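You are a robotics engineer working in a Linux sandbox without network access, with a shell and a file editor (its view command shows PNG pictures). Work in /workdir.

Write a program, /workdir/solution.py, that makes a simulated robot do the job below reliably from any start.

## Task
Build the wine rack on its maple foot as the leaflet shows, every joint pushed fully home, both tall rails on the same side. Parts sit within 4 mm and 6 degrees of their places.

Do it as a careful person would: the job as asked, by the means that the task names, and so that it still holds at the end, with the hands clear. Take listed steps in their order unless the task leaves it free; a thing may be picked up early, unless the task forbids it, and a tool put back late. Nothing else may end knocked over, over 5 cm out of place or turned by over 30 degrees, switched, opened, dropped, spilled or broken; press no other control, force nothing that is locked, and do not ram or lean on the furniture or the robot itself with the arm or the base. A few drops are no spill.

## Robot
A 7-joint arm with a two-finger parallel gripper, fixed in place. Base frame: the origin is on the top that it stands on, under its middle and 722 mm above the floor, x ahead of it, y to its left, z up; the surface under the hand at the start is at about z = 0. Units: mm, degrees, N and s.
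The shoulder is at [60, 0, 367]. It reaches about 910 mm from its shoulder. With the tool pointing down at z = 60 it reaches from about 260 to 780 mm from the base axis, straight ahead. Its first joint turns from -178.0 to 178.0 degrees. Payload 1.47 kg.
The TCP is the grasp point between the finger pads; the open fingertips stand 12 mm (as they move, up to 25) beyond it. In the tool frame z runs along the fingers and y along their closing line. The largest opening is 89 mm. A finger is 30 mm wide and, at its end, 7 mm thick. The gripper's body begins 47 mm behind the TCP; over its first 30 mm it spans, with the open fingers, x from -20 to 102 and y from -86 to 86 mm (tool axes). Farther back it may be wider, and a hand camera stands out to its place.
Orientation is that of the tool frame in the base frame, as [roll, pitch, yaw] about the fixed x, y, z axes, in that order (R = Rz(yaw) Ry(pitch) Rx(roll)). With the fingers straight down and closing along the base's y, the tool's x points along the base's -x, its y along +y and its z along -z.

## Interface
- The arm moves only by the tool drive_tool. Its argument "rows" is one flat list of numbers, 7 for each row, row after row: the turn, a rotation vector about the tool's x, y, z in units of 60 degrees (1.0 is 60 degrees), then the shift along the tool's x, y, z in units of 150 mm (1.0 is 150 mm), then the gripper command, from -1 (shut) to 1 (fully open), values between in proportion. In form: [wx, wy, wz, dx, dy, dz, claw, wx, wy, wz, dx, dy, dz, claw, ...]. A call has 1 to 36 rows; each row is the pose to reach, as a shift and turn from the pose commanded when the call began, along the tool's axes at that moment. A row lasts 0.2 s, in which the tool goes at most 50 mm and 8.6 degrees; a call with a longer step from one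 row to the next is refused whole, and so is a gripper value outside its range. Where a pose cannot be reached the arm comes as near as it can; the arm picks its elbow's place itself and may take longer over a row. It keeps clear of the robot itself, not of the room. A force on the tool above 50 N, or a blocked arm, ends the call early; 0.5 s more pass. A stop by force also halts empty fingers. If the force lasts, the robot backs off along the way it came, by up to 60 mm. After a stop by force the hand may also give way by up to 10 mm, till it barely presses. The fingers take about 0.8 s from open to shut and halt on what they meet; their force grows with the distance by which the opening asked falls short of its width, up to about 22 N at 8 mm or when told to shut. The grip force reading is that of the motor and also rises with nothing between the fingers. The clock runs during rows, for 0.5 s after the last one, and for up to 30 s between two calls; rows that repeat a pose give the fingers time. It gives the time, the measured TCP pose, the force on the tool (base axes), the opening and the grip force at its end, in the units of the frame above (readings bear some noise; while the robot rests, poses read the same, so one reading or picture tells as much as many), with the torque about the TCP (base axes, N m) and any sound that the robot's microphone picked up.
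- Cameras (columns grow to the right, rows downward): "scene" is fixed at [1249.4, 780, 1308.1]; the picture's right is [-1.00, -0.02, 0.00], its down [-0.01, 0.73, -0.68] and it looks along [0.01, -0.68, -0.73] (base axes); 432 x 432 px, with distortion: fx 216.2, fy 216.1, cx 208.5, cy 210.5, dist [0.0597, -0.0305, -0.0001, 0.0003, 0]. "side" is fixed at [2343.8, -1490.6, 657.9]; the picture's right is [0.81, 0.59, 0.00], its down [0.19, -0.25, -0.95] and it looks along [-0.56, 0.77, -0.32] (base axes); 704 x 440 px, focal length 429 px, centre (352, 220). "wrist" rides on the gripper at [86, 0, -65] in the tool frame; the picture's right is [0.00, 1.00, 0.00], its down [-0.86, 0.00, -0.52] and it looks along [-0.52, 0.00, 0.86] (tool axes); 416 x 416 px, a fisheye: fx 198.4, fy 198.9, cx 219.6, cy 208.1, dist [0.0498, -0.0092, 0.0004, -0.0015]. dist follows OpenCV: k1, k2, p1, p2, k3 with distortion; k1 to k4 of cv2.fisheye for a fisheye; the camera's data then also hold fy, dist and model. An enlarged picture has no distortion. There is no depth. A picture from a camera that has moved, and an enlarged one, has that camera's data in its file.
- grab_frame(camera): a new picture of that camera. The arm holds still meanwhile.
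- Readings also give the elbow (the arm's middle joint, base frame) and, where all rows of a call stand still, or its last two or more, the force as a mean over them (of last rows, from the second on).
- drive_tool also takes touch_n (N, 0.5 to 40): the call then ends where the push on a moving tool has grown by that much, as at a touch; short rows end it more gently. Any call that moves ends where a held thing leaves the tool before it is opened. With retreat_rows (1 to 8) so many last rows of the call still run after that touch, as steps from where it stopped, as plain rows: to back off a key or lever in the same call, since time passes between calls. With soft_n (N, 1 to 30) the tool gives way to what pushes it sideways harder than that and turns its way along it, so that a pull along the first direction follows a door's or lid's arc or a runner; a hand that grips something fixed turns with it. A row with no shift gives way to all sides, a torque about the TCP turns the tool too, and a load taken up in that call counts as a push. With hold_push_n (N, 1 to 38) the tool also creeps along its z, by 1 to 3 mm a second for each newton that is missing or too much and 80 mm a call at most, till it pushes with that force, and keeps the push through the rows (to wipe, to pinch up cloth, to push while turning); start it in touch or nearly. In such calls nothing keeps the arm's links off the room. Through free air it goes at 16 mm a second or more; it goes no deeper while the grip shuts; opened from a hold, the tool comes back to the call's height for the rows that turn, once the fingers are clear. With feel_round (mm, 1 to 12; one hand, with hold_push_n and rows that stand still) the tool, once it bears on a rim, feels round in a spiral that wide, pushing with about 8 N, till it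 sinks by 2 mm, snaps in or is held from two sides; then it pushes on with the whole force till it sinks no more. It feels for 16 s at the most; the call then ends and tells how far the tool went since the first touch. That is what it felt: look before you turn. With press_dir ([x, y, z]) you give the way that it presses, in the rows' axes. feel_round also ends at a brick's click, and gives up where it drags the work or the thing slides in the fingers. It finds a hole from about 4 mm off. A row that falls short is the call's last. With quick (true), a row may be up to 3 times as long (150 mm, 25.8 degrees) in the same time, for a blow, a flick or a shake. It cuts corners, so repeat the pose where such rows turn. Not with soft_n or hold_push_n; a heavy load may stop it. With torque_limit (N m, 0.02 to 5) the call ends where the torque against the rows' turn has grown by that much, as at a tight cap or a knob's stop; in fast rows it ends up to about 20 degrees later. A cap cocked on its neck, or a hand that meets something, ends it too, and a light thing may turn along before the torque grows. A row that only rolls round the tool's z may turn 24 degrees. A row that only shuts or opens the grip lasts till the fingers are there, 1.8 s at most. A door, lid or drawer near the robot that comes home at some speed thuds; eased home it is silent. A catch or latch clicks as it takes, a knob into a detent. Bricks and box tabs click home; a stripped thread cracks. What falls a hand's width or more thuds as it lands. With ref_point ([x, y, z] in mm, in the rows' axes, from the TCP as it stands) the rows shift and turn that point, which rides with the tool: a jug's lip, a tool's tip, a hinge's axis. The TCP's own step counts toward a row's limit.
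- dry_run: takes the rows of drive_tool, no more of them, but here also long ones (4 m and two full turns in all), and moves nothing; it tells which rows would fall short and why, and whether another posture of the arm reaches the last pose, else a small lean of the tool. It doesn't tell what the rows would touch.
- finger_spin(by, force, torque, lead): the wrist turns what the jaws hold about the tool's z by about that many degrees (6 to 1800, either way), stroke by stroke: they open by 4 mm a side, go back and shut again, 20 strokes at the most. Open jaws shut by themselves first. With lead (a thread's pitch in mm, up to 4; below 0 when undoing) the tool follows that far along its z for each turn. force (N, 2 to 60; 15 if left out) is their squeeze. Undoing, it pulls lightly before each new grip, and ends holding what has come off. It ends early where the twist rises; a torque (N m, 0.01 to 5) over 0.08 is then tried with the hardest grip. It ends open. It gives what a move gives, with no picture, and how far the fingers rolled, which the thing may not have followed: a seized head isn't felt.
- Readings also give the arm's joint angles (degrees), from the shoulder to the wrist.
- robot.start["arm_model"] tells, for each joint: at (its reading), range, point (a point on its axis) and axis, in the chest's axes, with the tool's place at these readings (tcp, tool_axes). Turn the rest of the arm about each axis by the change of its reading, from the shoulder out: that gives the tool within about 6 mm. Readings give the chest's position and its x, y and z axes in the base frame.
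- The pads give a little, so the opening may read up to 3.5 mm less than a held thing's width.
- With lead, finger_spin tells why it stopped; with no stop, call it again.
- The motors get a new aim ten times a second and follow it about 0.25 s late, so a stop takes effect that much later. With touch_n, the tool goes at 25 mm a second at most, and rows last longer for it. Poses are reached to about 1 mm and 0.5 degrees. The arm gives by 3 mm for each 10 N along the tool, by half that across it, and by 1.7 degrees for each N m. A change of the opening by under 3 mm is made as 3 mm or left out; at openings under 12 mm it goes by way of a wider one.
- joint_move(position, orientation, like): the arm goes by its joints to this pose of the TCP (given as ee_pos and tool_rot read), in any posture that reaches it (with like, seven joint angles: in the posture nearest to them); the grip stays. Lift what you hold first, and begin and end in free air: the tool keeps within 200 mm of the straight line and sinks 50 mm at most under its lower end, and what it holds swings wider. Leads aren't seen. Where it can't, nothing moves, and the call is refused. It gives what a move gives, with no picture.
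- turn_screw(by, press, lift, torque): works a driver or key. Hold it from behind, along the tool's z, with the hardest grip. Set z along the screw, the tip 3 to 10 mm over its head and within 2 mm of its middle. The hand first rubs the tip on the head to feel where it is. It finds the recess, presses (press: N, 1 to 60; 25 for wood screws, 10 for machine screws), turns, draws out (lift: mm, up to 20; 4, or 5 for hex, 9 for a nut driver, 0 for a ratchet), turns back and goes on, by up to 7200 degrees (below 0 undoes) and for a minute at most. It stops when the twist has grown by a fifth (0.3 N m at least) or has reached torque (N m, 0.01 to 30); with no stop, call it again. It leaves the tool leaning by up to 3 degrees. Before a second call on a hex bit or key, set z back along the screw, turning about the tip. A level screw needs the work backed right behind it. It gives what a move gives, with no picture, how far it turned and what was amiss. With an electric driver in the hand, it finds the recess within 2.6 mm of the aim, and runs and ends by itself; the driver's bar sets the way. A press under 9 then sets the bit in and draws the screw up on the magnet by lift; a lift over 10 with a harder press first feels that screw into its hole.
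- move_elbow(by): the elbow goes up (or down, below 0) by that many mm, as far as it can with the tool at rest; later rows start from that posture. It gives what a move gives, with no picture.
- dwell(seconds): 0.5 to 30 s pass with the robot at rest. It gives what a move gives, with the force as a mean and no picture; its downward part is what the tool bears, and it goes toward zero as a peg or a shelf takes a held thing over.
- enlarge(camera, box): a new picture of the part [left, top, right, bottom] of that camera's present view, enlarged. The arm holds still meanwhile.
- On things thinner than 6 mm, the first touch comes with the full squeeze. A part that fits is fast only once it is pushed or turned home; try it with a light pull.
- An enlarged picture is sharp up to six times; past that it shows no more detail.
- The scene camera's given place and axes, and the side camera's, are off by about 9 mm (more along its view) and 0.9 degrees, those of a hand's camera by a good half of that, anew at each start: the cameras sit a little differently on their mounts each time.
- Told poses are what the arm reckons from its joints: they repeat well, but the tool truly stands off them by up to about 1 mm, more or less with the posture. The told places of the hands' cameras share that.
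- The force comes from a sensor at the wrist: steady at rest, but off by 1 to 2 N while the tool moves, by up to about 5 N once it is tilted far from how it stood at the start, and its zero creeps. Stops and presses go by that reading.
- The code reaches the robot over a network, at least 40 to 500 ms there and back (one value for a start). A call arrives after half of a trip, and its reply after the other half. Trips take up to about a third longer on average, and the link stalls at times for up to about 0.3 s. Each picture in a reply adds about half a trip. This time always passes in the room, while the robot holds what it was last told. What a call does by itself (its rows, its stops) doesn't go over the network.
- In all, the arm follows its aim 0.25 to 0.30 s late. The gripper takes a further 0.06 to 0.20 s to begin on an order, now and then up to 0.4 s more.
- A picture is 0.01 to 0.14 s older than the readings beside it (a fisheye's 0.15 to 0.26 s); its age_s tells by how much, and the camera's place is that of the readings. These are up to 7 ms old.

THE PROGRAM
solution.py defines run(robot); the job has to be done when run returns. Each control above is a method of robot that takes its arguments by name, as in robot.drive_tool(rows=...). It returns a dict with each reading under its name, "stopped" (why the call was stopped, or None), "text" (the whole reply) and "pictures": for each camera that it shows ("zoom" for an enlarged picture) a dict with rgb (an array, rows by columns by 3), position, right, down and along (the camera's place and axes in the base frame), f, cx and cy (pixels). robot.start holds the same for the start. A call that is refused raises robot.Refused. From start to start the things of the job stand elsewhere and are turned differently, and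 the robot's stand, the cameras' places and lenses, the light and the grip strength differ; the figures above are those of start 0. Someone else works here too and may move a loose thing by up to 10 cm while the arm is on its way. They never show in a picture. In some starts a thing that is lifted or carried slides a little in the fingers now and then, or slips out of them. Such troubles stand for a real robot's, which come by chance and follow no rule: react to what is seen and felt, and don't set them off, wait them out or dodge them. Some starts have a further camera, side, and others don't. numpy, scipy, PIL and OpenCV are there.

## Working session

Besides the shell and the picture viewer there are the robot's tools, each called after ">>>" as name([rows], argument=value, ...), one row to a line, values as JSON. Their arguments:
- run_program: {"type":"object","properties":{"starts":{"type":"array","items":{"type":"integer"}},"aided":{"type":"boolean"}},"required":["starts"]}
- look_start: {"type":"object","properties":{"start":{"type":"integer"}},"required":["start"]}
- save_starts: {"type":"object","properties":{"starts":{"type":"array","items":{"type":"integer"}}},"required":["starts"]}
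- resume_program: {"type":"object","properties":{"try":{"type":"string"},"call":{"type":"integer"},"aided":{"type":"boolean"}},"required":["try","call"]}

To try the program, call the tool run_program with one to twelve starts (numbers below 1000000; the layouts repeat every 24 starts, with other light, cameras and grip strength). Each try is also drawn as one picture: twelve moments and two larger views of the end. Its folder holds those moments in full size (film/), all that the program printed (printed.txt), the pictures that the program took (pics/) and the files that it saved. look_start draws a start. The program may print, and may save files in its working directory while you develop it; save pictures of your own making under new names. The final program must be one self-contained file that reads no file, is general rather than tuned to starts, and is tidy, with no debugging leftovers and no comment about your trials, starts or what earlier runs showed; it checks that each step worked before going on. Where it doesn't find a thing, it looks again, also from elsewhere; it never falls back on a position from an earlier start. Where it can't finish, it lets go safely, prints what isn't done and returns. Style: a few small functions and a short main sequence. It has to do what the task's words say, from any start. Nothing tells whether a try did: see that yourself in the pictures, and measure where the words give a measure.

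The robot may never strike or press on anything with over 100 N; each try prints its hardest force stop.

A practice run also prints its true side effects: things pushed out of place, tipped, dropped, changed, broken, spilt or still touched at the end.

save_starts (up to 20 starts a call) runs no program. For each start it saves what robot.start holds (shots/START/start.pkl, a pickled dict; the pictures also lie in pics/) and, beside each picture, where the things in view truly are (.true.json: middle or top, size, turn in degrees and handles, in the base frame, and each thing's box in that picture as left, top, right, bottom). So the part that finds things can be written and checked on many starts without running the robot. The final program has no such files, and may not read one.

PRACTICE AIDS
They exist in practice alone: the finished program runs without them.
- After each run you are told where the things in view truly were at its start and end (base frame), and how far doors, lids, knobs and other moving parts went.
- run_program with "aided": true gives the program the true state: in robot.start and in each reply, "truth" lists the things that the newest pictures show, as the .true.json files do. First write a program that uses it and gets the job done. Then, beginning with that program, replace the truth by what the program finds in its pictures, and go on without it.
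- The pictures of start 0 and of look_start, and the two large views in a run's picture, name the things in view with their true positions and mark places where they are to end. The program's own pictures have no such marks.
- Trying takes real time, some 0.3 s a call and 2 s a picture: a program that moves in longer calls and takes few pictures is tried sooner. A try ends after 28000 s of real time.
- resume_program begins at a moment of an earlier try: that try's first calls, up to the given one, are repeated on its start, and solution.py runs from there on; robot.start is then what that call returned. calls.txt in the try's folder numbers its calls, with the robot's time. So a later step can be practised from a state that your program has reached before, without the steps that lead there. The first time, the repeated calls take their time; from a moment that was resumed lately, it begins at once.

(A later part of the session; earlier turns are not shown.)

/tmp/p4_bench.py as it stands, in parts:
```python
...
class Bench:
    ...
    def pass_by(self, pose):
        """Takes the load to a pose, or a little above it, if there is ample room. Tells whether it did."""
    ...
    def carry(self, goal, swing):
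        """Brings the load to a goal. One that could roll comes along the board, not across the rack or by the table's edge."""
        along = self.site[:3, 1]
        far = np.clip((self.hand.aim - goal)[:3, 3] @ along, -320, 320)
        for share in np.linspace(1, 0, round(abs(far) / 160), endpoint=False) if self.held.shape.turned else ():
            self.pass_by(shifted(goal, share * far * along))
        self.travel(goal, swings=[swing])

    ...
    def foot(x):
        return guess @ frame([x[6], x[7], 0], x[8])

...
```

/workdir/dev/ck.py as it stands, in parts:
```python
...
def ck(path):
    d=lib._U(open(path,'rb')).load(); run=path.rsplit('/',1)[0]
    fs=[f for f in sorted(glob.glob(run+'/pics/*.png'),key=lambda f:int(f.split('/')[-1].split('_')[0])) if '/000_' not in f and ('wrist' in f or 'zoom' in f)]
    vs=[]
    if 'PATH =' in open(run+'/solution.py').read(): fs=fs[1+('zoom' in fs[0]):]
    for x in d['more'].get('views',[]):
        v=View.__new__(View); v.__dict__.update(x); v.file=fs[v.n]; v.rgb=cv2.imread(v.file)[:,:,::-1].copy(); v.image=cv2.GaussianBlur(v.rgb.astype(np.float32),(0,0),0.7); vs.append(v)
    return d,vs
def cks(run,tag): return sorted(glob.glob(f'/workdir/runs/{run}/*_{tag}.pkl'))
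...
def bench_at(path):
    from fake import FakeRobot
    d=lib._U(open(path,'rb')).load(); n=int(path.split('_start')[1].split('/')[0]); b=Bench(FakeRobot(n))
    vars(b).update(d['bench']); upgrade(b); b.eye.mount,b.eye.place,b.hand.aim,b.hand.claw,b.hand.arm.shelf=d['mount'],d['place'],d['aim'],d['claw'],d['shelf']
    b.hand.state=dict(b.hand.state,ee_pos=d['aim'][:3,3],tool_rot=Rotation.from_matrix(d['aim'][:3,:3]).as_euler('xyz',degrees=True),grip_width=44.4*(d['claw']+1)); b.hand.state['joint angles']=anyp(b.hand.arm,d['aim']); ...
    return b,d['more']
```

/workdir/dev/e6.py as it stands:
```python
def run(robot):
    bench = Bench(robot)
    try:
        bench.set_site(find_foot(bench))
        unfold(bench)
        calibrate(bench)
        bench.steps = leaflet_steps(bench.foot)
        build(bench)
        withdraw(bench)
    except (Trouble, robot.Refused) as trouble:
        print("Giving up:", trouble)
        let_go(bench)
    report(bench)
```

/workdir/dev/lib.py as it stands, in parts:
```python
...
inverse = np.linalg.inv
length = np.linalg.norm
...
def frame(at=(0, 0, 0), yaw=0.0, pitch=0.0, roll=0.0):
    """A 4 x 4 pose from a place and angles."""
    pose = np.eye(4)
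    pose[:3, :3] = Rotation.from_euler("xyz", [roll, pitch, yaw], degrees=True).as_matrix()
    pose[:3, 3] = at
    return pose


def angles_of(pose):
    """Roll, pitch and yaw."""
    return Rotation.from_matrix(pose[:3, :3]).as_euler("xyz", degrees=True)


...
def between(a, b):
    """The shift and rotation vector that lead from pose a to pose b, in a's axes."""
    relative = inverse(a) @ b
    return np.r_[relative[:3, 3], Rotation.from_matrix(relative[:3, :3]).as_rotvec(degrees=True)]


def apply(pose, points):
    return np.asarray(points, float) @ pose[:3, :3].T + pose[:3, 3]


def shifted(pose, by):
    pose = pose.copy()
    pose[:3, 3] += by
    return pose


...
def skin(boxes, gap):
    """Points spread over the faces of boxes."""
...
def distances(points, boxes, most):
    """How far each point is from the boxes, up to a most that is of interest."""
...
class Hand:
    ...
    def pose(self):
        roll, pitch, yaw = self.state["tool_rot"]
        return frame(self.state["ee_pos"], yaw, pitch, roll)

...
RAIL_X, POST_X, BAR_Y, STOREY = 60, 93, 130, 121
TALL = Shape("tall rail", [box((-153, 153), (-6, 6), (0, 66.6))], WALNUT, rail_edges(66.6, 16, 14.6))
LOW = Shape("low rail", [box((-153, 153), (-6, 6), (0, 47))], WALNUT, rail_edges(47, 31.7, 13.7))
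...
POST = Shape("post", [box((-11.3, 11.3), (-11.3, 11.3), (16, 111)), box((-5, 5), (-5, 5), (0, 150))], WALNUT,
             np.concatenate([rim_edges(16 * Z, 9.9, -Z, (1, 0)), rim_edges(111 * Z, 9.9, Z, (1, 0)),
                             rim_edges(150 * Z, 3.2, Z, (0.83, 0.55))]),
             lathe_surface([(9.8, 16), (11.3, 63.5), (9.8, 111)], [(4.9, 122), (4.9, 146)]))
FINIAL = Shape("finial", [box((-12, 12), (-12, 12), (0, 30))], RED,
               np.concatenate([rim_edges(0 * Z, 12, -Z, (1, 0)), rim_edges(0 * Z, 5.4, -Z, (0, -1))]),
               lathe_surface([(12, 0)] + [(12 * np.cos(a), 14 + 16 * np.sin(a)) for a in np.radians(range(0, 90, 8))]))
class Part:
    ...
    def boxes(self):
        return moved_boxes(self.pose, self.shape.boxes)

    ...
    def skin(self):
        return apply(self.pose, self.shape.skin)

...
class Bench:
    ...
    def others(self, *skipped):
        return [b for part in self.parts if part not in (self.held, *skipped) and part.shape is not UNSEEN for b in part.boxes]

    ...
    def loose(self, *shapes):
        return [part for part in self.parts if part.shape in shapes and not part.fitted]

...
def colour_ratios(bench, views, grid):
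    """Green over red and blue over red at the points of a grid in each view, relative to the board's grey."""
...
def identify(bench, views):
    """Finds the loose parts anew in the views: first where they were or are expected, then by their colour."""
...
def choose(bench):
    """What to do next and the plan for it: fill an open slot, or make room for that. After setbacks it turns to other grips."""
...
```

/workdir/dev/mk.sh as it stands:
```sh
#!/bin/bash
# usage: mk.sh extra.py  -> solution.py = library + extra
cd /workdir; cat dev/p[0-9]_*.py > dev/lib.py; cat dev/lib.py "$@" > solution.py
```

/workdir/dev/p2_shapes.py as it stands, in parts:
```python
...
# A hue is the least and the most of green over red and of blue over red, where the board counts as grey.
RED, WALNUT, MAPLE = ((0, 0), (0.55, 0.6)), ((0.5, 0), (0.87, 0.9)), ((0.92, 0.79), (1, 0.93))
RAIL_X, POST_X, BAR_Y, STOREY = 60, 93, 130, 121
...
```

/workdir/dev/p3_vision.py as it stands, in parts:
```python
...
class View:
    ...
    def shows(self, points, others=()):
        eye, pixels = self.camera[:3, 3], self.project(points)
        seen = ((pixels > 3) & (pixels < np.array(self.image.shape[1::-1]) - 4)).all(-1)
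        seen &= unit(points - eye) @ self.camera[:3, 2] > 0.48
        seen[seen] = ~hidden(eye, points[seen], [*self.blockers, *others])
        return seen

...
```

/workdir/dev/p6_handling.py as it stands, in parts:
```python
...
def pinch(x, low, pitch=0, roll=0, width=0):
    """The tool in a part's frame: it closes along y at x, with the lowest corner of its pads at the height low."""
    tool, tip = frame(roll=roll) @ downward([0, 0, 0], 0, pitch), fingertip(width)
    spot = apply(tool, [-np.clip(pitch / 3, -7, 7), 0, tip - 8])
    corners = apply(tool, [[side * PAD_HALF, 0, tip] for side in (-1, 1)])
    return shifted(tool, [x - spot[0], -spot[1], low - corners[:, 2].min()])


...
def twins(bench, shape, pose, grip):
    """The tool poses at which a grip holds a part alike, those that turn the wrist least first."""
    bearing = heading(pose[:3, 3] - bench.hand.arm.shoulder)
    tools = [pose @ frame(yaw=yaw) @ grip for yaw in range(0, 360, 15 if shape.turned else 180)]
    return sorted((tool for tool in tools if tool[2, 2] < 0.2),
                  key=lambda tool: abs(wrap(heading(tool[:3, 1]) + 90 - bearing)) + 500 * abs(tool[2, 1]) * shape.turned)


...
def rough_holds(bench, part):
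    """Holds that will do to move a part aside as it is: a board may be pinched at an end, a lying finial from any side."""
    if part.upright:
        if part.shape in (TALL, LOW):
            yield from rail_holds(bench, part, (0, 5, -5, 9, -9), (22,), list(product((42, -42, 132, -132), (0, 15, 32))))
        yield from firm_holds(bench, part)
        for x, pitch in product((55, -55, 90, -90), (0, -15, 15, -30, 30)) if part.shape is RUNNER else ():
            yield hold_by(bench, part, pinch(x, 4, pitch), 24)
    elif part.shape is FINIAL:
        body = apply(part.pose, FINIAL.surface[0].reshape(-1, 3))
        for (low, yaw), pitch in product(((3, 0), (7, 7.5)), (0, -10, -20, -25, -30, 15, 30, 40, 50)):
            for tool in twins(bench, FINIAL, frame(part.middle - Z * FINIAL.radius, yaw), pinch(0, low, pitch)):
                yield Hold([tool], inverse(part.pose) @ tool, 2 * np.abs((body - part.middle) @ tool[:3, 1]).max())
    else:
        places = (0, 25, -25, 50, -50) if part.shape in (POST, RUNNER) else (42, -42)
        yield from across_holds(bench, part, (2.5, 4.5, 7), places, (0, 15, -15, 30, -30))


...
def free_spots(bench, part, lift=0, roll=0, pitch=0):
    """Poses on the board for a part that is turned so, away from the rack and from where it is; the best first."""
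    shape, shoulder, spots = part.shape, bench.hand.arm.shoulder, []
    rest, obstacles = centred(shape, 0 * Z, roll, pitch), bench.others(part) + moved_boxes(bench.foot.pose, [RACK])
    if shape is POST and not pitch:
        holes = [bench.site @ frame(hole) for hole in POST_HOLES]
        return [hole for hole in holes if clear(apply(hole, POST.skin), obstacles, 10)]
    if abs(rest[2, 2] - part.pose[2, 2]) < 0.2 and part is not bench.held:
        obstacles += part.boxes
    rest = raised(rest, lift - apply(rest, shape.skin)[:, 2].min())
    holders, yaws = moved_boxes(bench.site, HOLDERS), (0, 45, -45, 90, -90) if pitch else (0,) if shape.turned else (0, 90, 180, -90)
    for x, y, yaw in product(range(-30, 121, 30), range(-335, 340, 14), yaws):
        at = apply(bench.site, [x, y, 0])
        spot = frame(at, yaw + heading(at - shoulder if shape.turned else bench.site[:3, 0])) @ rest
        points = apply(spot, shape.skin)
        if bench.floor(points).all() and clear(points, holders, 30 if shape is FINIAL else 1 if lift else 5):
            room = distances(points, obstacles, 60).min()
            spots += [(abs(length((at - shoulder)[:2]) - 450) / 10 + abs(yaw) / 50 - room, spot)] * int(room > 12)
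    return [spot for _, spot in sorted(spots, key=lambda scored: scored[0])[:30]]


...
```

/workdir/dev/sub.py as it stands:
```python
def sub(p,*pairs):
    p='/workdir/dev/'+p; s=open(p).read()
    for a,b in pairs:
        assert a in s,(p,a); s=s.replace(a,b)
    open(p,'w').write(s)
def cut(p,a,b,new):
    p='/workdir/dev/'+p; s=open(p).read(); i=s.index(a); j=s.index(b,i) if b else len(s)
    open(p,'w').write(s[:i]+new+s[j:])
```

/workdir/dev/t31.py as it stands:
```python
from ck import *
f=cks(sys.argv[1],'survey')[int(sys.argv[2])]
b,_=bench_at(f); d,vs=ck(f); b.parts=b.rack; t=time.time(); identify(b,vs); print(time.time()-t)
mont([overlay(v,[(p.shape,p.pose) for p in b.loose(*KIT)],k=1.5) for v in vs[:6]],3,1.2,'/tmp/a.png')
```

```bash
cd /workdir/dev; export OMP_NUM_THREADS=1 OPENBLAS_NUM_THREADS=1; cp old/v088/p3_vision.py .; cd ..; dev/mk.sh dev/e6.py; cd dev; cat > t60.py <<'EOF'
from ck import *
lib.log=lambda *a:None
F=[];W=[]
for run in sorted(glob.glob('/workdir/runs/08[78]_start*')):
    fs=cks(run.split('/')[-1],'survey'); ff=cks(run.split('/')[-1],'fit')
    if not fs: continue
    b,_=bench_at(ff[0]); d,vs=ck(fs[0]); out=[]
    for shapes in ((FINIAL,),(TALL,LOW,POST)):
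        R=[]
        for p in b.loose(*shapes):
            pts=apply(p.pose,skin([(m,h-np.minimum(h*0.6,6)) for m,h in p.shape.boxes[:1]],6)); pts=pts[pts[:,2]<p.pose[2,3]+(22 if p.shape is FINIAL else 30 if p.shape is not POST else 100)]
            for v,r in zip(vs,colour_ratios(b,vs,pts[None])):
                R.append(r[0][v.shows(pts,b.others(p))])
        R=np.concatenate(R); out.append(np.percentile(R[:,0],[50,75,90] if len(shapes)==1 else [2,10,50]).round(2)); out.append(np.percentile(R[:,1],[50,75,90] if len(shapes)==1 else [2,10,50]).round(2))
    print(run[-4:],*out)
EOF
python -W ignore t60.py
```

```text
3006 [0.43 0.45 0.49] [0.32 0.36 0.41] [0.64 0.67 0.72] [0.42 0.46 0.55]
3013 [0.44 0.48 0.53] [0.33 0.37 0.43] [0.65 0.67 0.73] [0.41 0.46 0.57]
3022 [0.45 0.49 0.53] [0.35 0.4  0.44] [0.64 0.68 0.74] [0.43 0.48 0.58]
3023 [0.43 0.45 0.49] [0.31 0.35 0.39] [0.64 0.66 0.72] [0.41 0.45 0.56]
3024 [0.45 0.48 0.52] [0.34 0.39 0.43] [0.66 0.68 0.74] [0.44 0.49 0.58]
3025 [0.43 0.46 0.51] [0.33 0.37 0.43] [0.65 0.67 0.72] [0.43 0.47 0.56]
3026 [0.44 0.46 0.5 ] [0.32 0.36 0.4 ] [0.66 0.68 0.73] [0.43 0.47 0.57]
3027 [0.44 0.46 0.5 ] [0.33 0.36 0.41] [0.65 0.67 0.73] [0.43 0.46 0.56]
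3028 [0.43 0.46 0.5 ] [0.32 0.36 0.4 ] [0.65 0.67 0.73] [0.43 0.47 0.57]
3029 [0.43 0.47 0.51] [0.32 0.37 0.41] [0.64 0.67 0.74] [0.42 0.46 0.59]
3031 [0.44 0.47 0.52] [0.32 0.36 0.41] [0.65 0.67 0.72] [0.42 0.45 0.55]
3032 [0.46 0.51 0.56] [0.35 0.4  0.46] [0.64 0.68 0.73] [0.42 0.47 0.58]
3030 [0.45 0.48 0.52] [0.35 0.4  0.45] [0.67 0.69 0.74] [0.47 0.5  0.58]
3034 [0.45 0.48 0.54] [0.34 0.39 0.45] [0.66 0.68 0.73] [0.44 0.48 0.57]
3035 [0.43 0.46 0.49] [0.32 0.35 0.4 ] [0.66 0.68 0.73] [0.44 0.48 0.57]
3036 [0.44 0.47 0.51] [0.33 0.37 0.42] [0.66 0.68 0.73] [0.44 0.48 0.57]
3037 [0.43 0.46 0.5 ] [0.31 0.35 0.4 ] [0.64 0.66 0.72] [0.4  0.44 0.55]
3038 [0.43 0.47 0.51] [0.32 0.36 0.42] [0.65 0.68 0.73] [0.45 0.48 0.58]
3039 [0.44 0.47 0.5 ] [0.33 0.36 0.42] [0.67 0.69 0.74] [0.45 0.49 0.58]
3040 [0.42 0.45 0.49] [0.31 0.35 0.4 ] [0.63 0.66 0.72] [0.41 0.45 0.56]
3041 [0.44 0.47 0.51] [0.33 0.37 0.42] [0.65 0.67 0.72] [0.43 0.47 0.56]
3042 [0.44 0.47 0.51] [0.33 0.37 0.41] [0.68 0.7  0.74] [0.47 0.51 0.59]
3043 [0.43 0.46 0.49] [0.32 0.36 0.4 ] [0.65 0.67 0.72] [0.41 0.45 0.55]
```

```bash
cd /workdir/dev; export OMP_NUM_THREADS=1 OPENBLAS_NUM_THREADS=1; python - <<'EOF'
from sub import sub
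sub('p2_shapes.py',("((0, 0), (0.55, 0.6))","((0, 0), (0.63, 0.7))"))
EOF
cd ..; dev/mk.sh dev/e6.py; cd dev; for k in 1 2 3 4 5; do python -W ignore t31.py 088_start3038 $k | grep -A1 "swarm fin\|^[0-9]"; done
```

```text
swarm finial [452.4  597.15  25.92   0.     0.12  17.9 ] 0.34
  fit 0.99 [163.17 106.43   0.41   0.02  -0.21   0.04]
swarm finial [494.69 529.79  11.59   0.    -3.   -50.52] 0.33
  fit 0.97 [203.73  38.31 -12.47  -0.06  -0.01   0.04]
swarm finial [495.05 642.52  12.92   0.    13.8  -88.62] 0.33
  fit 0.96 [203.41 152.26 -12.01   0.02   0.01   0.04]
swarm finial [332.13 565.14  30.52   0.   -33.23  89.94] 0.11
  fit 0.81 [ 42.82  76.01  30.76  -0.06 179.94   0.14]
--
13.249687671661377
swarm finial [495.21 529.87  11.57   0.     0.19 138.95] 0.36
  fit 0.96 [203.89  38.05 -11.48  -0.06  -0.06   0.04]
swarm finial [452.32 597.38  25.77   0.    -2.01  70.44] 0.35
  fit 0.99 [162.99 106.26   1.36  -0.01  -0.17   0.04]
swarm finial [494.9  641.98  12.57   0.   -13.04 -91.94] 0.35
  fit 0.94 [203.3  152.18 -10.91  -0.03   0.02   0.04]
swarm finial [332.56 568.95  28.95   0.   -50.59  85.65] 0.14
  fit 0.81 [ 42.87  76.03  31.13  -0.06 179.94   0.29]
--
9.58987045288086
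swarm finial [454.76 595.23  25.31   0.     2.24  46.34] 0.34
  fit 0.99 [163.32 105.82   0.34   0.03  -0.2    0.04]
swarm finial [494.87 529.96  11.07   0.     0.5  131.76] 0.34
  fit 0.95 [203.97  38.05 -12.7   -0.02  -0.04   0.04]
swarm finial [ 495.23  640.18   11.62    0.     -0.53 -134.46] 0.34
  fit 0.95 [203.4  152.35 -11.89   0.05   0.05   0.04]
swarm finial [332.56 567.97  27.     0.   -23.74  90.58] 0.14
  fit 0.82 [ 42.77  76.01  30.8   -0.06 179.97   0.36]
--
14.823395252227783
swarm finial [332.24 565.38  34.95   0.   -33.35  95.59] 0.4
  fit 0.75 [  53.91   75.46   13.98 -116.11   20.86  116.25]
swarm finial [330.03 545.8   67.46   0.   -19.61  90.26] 0.12
  fit 0.62 [ 37.49  41.26  55.71 -63.68  72.74  63.63]
swarm finial [329.05 528.77 120.45   0.   -59.59  92.13] 0.05
seen finial [  53.91   75.46   13.98 -116.11   20.86  116.25] [ 398.93 -314.66   25.98] 0.75
2.156564950942993
swarm finial [332.82 567.28  32.07   0.    26.58 -85.47] 0.39
  fit 0.79 [ 42.85  76.32  30.72  -0.06 179.97   0.24]
--
1.7167069911956787
```

```bash
cd /workdir/dev; export OMP_NUM_THREADS=1 OPENBLAS_NUM_THREADS=1; python - <<'EOF'
from sub import sub
sub('p6_handling.py',
("""        for (low, yaw), pitch in product(((3, 0), (7, 7.5)), (0, -10, -20, -25, -30, 15, 30, 40, 50)):
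            for tool in twins(bench, FINIAL, frame(part.middle - Z * FINIAL.radius, yaw), pinch(0, low, pitch)):
""","""        spots = [(0, 3, 0), (0, 7, 7.5)] + [(x, 13, 0) for x in (0, 7, -7) if part.pose[2, 2] < -0.9]
        for (x, low, yaw), pitch in product(spots, (0, -10, -20, -25, -30, 15, 30, 40, 50)):
            for tool in twins(bench, FINIAL, frame(part.middle - Z * FINIAL.radius, yaw), pinch(x, low, pitch)):
"""),
("""            room = distances(points, obstacles, 60).min()
            spots += [(abs(length((at - shoulder)[:2]) - 450) / 10 + abs(yaw) / 50 - room, spot)] * int(room > 12)
""","""            room, across = distances(points, obstacles, 60).min(), shape.turned and y * apply(inverse(bench.site), part.middle)[1] < 0
            spots += [(abs(length((at - shoulder)[:2]) - 450) / 10 + abs(yaw) / 50 + 25 * across - room, spot)] * int(room > 12)
"""))
sub('p4_bench.py',
("""            self.pass_by(shifted(goal, share * far * along))
""","""            via = shifted(goal, share * far * along)
            if (np.abs(apply(inverse(self.foot.pose), via[:3, 3])[:2]) > (RAIL_X + 10, BAR_Y + 30)).any():
                self.pass_by(via)
"""))
EOF
cd ..; dev/mk.sh dev/e6.py; cd dev; cat > t61.py <<'EOF'
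from ck import *
lib.log=lambda *a:None
b,_=bench_at(cks('088_start3038','fit')[2])
action,plan=choose(b); print(action.__name__,apply(inverse(b.site),plan[0].middle).round(), apply(inverse(b.site),plan[3].tool[:3,3]).round())
f=cks('088_start3038','survey')[1]; b,_=bench_at(f); d,vs=ck(f); identify(b,vs)
for k in range(3):
    t=time.time(); action,plan=choose(b); part=plan[0]
    print(action.__name__,part.shape.name,apply(inverse(b.site),part.middle).round(),round(time.time()-t,1))
    if action is drag: print(between(b.site,plan[1]).round(),(plan[2]-plan[1])[:3,3]); part.pose=shifted(part.pose,(plan[2]-plan[1])[:3,3])
    elif action is park: print(between(b.site,plan[2].tool).round(),angles_of(plan[2].tool).round(),between(b.site,plan[3].tool).round()); part.pose=plan[3].tool@inverse(plan[1].grip); b.parked.append(part.middle)
    else: break
EOF
python -W ignore t61.py
```

```text
park [-144.  156.    3.] [120. 295.  30.]
seen finial [163.12 106.4    0.75   0.01  -0.19   0.04] [ 508.15 -283.78   12.75] 0.99
seen finial [203.73  38.34 -12.22  -0.01  -0.06   0.04] [ 548.72 -351.87   -0.22] 0.98
seen finial [203.36 152.33 -11.09  -0.01  -0.01   0.04] [ 548.42 -237.88    0.91] 0.96
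seen runner [ 30.01 247.12  -0.6    0.02   0.01  -0.04] [ 375.14 -142.98   11.4 ] 0.95
seen runner [ 30.11 190.07  -0.18   0.06  -0.03   0.05] [ 375.2  -200.03   11.82] 0.94
seen post [134.92 368.44   2.4    0.08   0.04  -0.  ] [480.13 -21.73  14.4 ] 0.94
seen post [ 64.85 368.48   2.28  -0.04   0.04   0.  ] [410.05 -21.64  14.28] 0.93
seen post [ -5.38 368.57   1.83   0.09  -0.03  -0.  ] [339.83 -21.51  13.83] 0.9
seen tall rail [  30.25 -307.06   -0.45   -0.16    0.06    0.02] [ 375.02 -697.16   11.55] 0.89
seen post [-75.41 368.61   2.46   0.13   0.    -0.  ] [269.79 -21.42  14.46] 0.88
seen low rail [  30.55 -362.5    -1.07    0.02   -0.18    0.16] [ 375.29 -752.6    10.93] 0.75
swarm finial [332.4  567.54  27.62   0.   -18.84  92.88] 0.11
  fit 0.81 [ 42.8   76.04  30.72  -0.06 179.94   0.17]
seen finial [ 42.8   76.04  30.72  -0.06 179.94   0.17] [ 387.82 -314.07   42.72] 0.81
assemble post [135. 368.  77.] 5.5
```

```bash
cd /workdir/dev; export OMP_NUM_THREADS=1 OPENBLAS_NUM_THREADS=1; python - <<'EOF'
from sub import sub
sub('p6_handling.py',
("""        spots = [(0, 3, 0), (0, 7, 7.5)] + [(x, 13, 0) for x in (0, 7, -7) if part.pose[2, 2] < -0.9]
        for (x, low, yaw), pitch in product(spots, (0, -10, -20, -25, -30, 15, 30, 40, 50)):
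            for tool in twins(bench, FINIAL, frame(part.middle - Z * FINIAL.radius, yaw), pinch(x, low, pitch)):
""","""        for (low, yaw), pitch in product(((3, 0), (7, 7.5)), (0, -10, -20, -25, -30, 15, 30, 40, 50)):
            for tool in twins(bench, FINIAL, frame(part.middle - Z * FINIAL.radius, yaw), pinch(0, low, pitch)):
"""))
EOF
cd ..; dev/mk.sh dev/e6.py; cat dev/sm.sh
```

```text
#!/bin/bash
# summary of a run's logs
for d in /workdir/runs/$1_start*; do echo "== ${d##*/}"; grep "^strayed False\|^strayed None\|REFUSED\|TROUBLE\|^-----\|^back away" $d/log.txt | sed 's/  */ /g; s/\[ /[/g; s/; the commanded.*one//' | cut -c1-${2:-100}; awk '$1=="====="{k=$2} ($1=="down"&&$2>4)||($1=="pushed"&&$2>2.5){print k,$1,$2}' $d/log.txt | tr '\n' ';'; done
```

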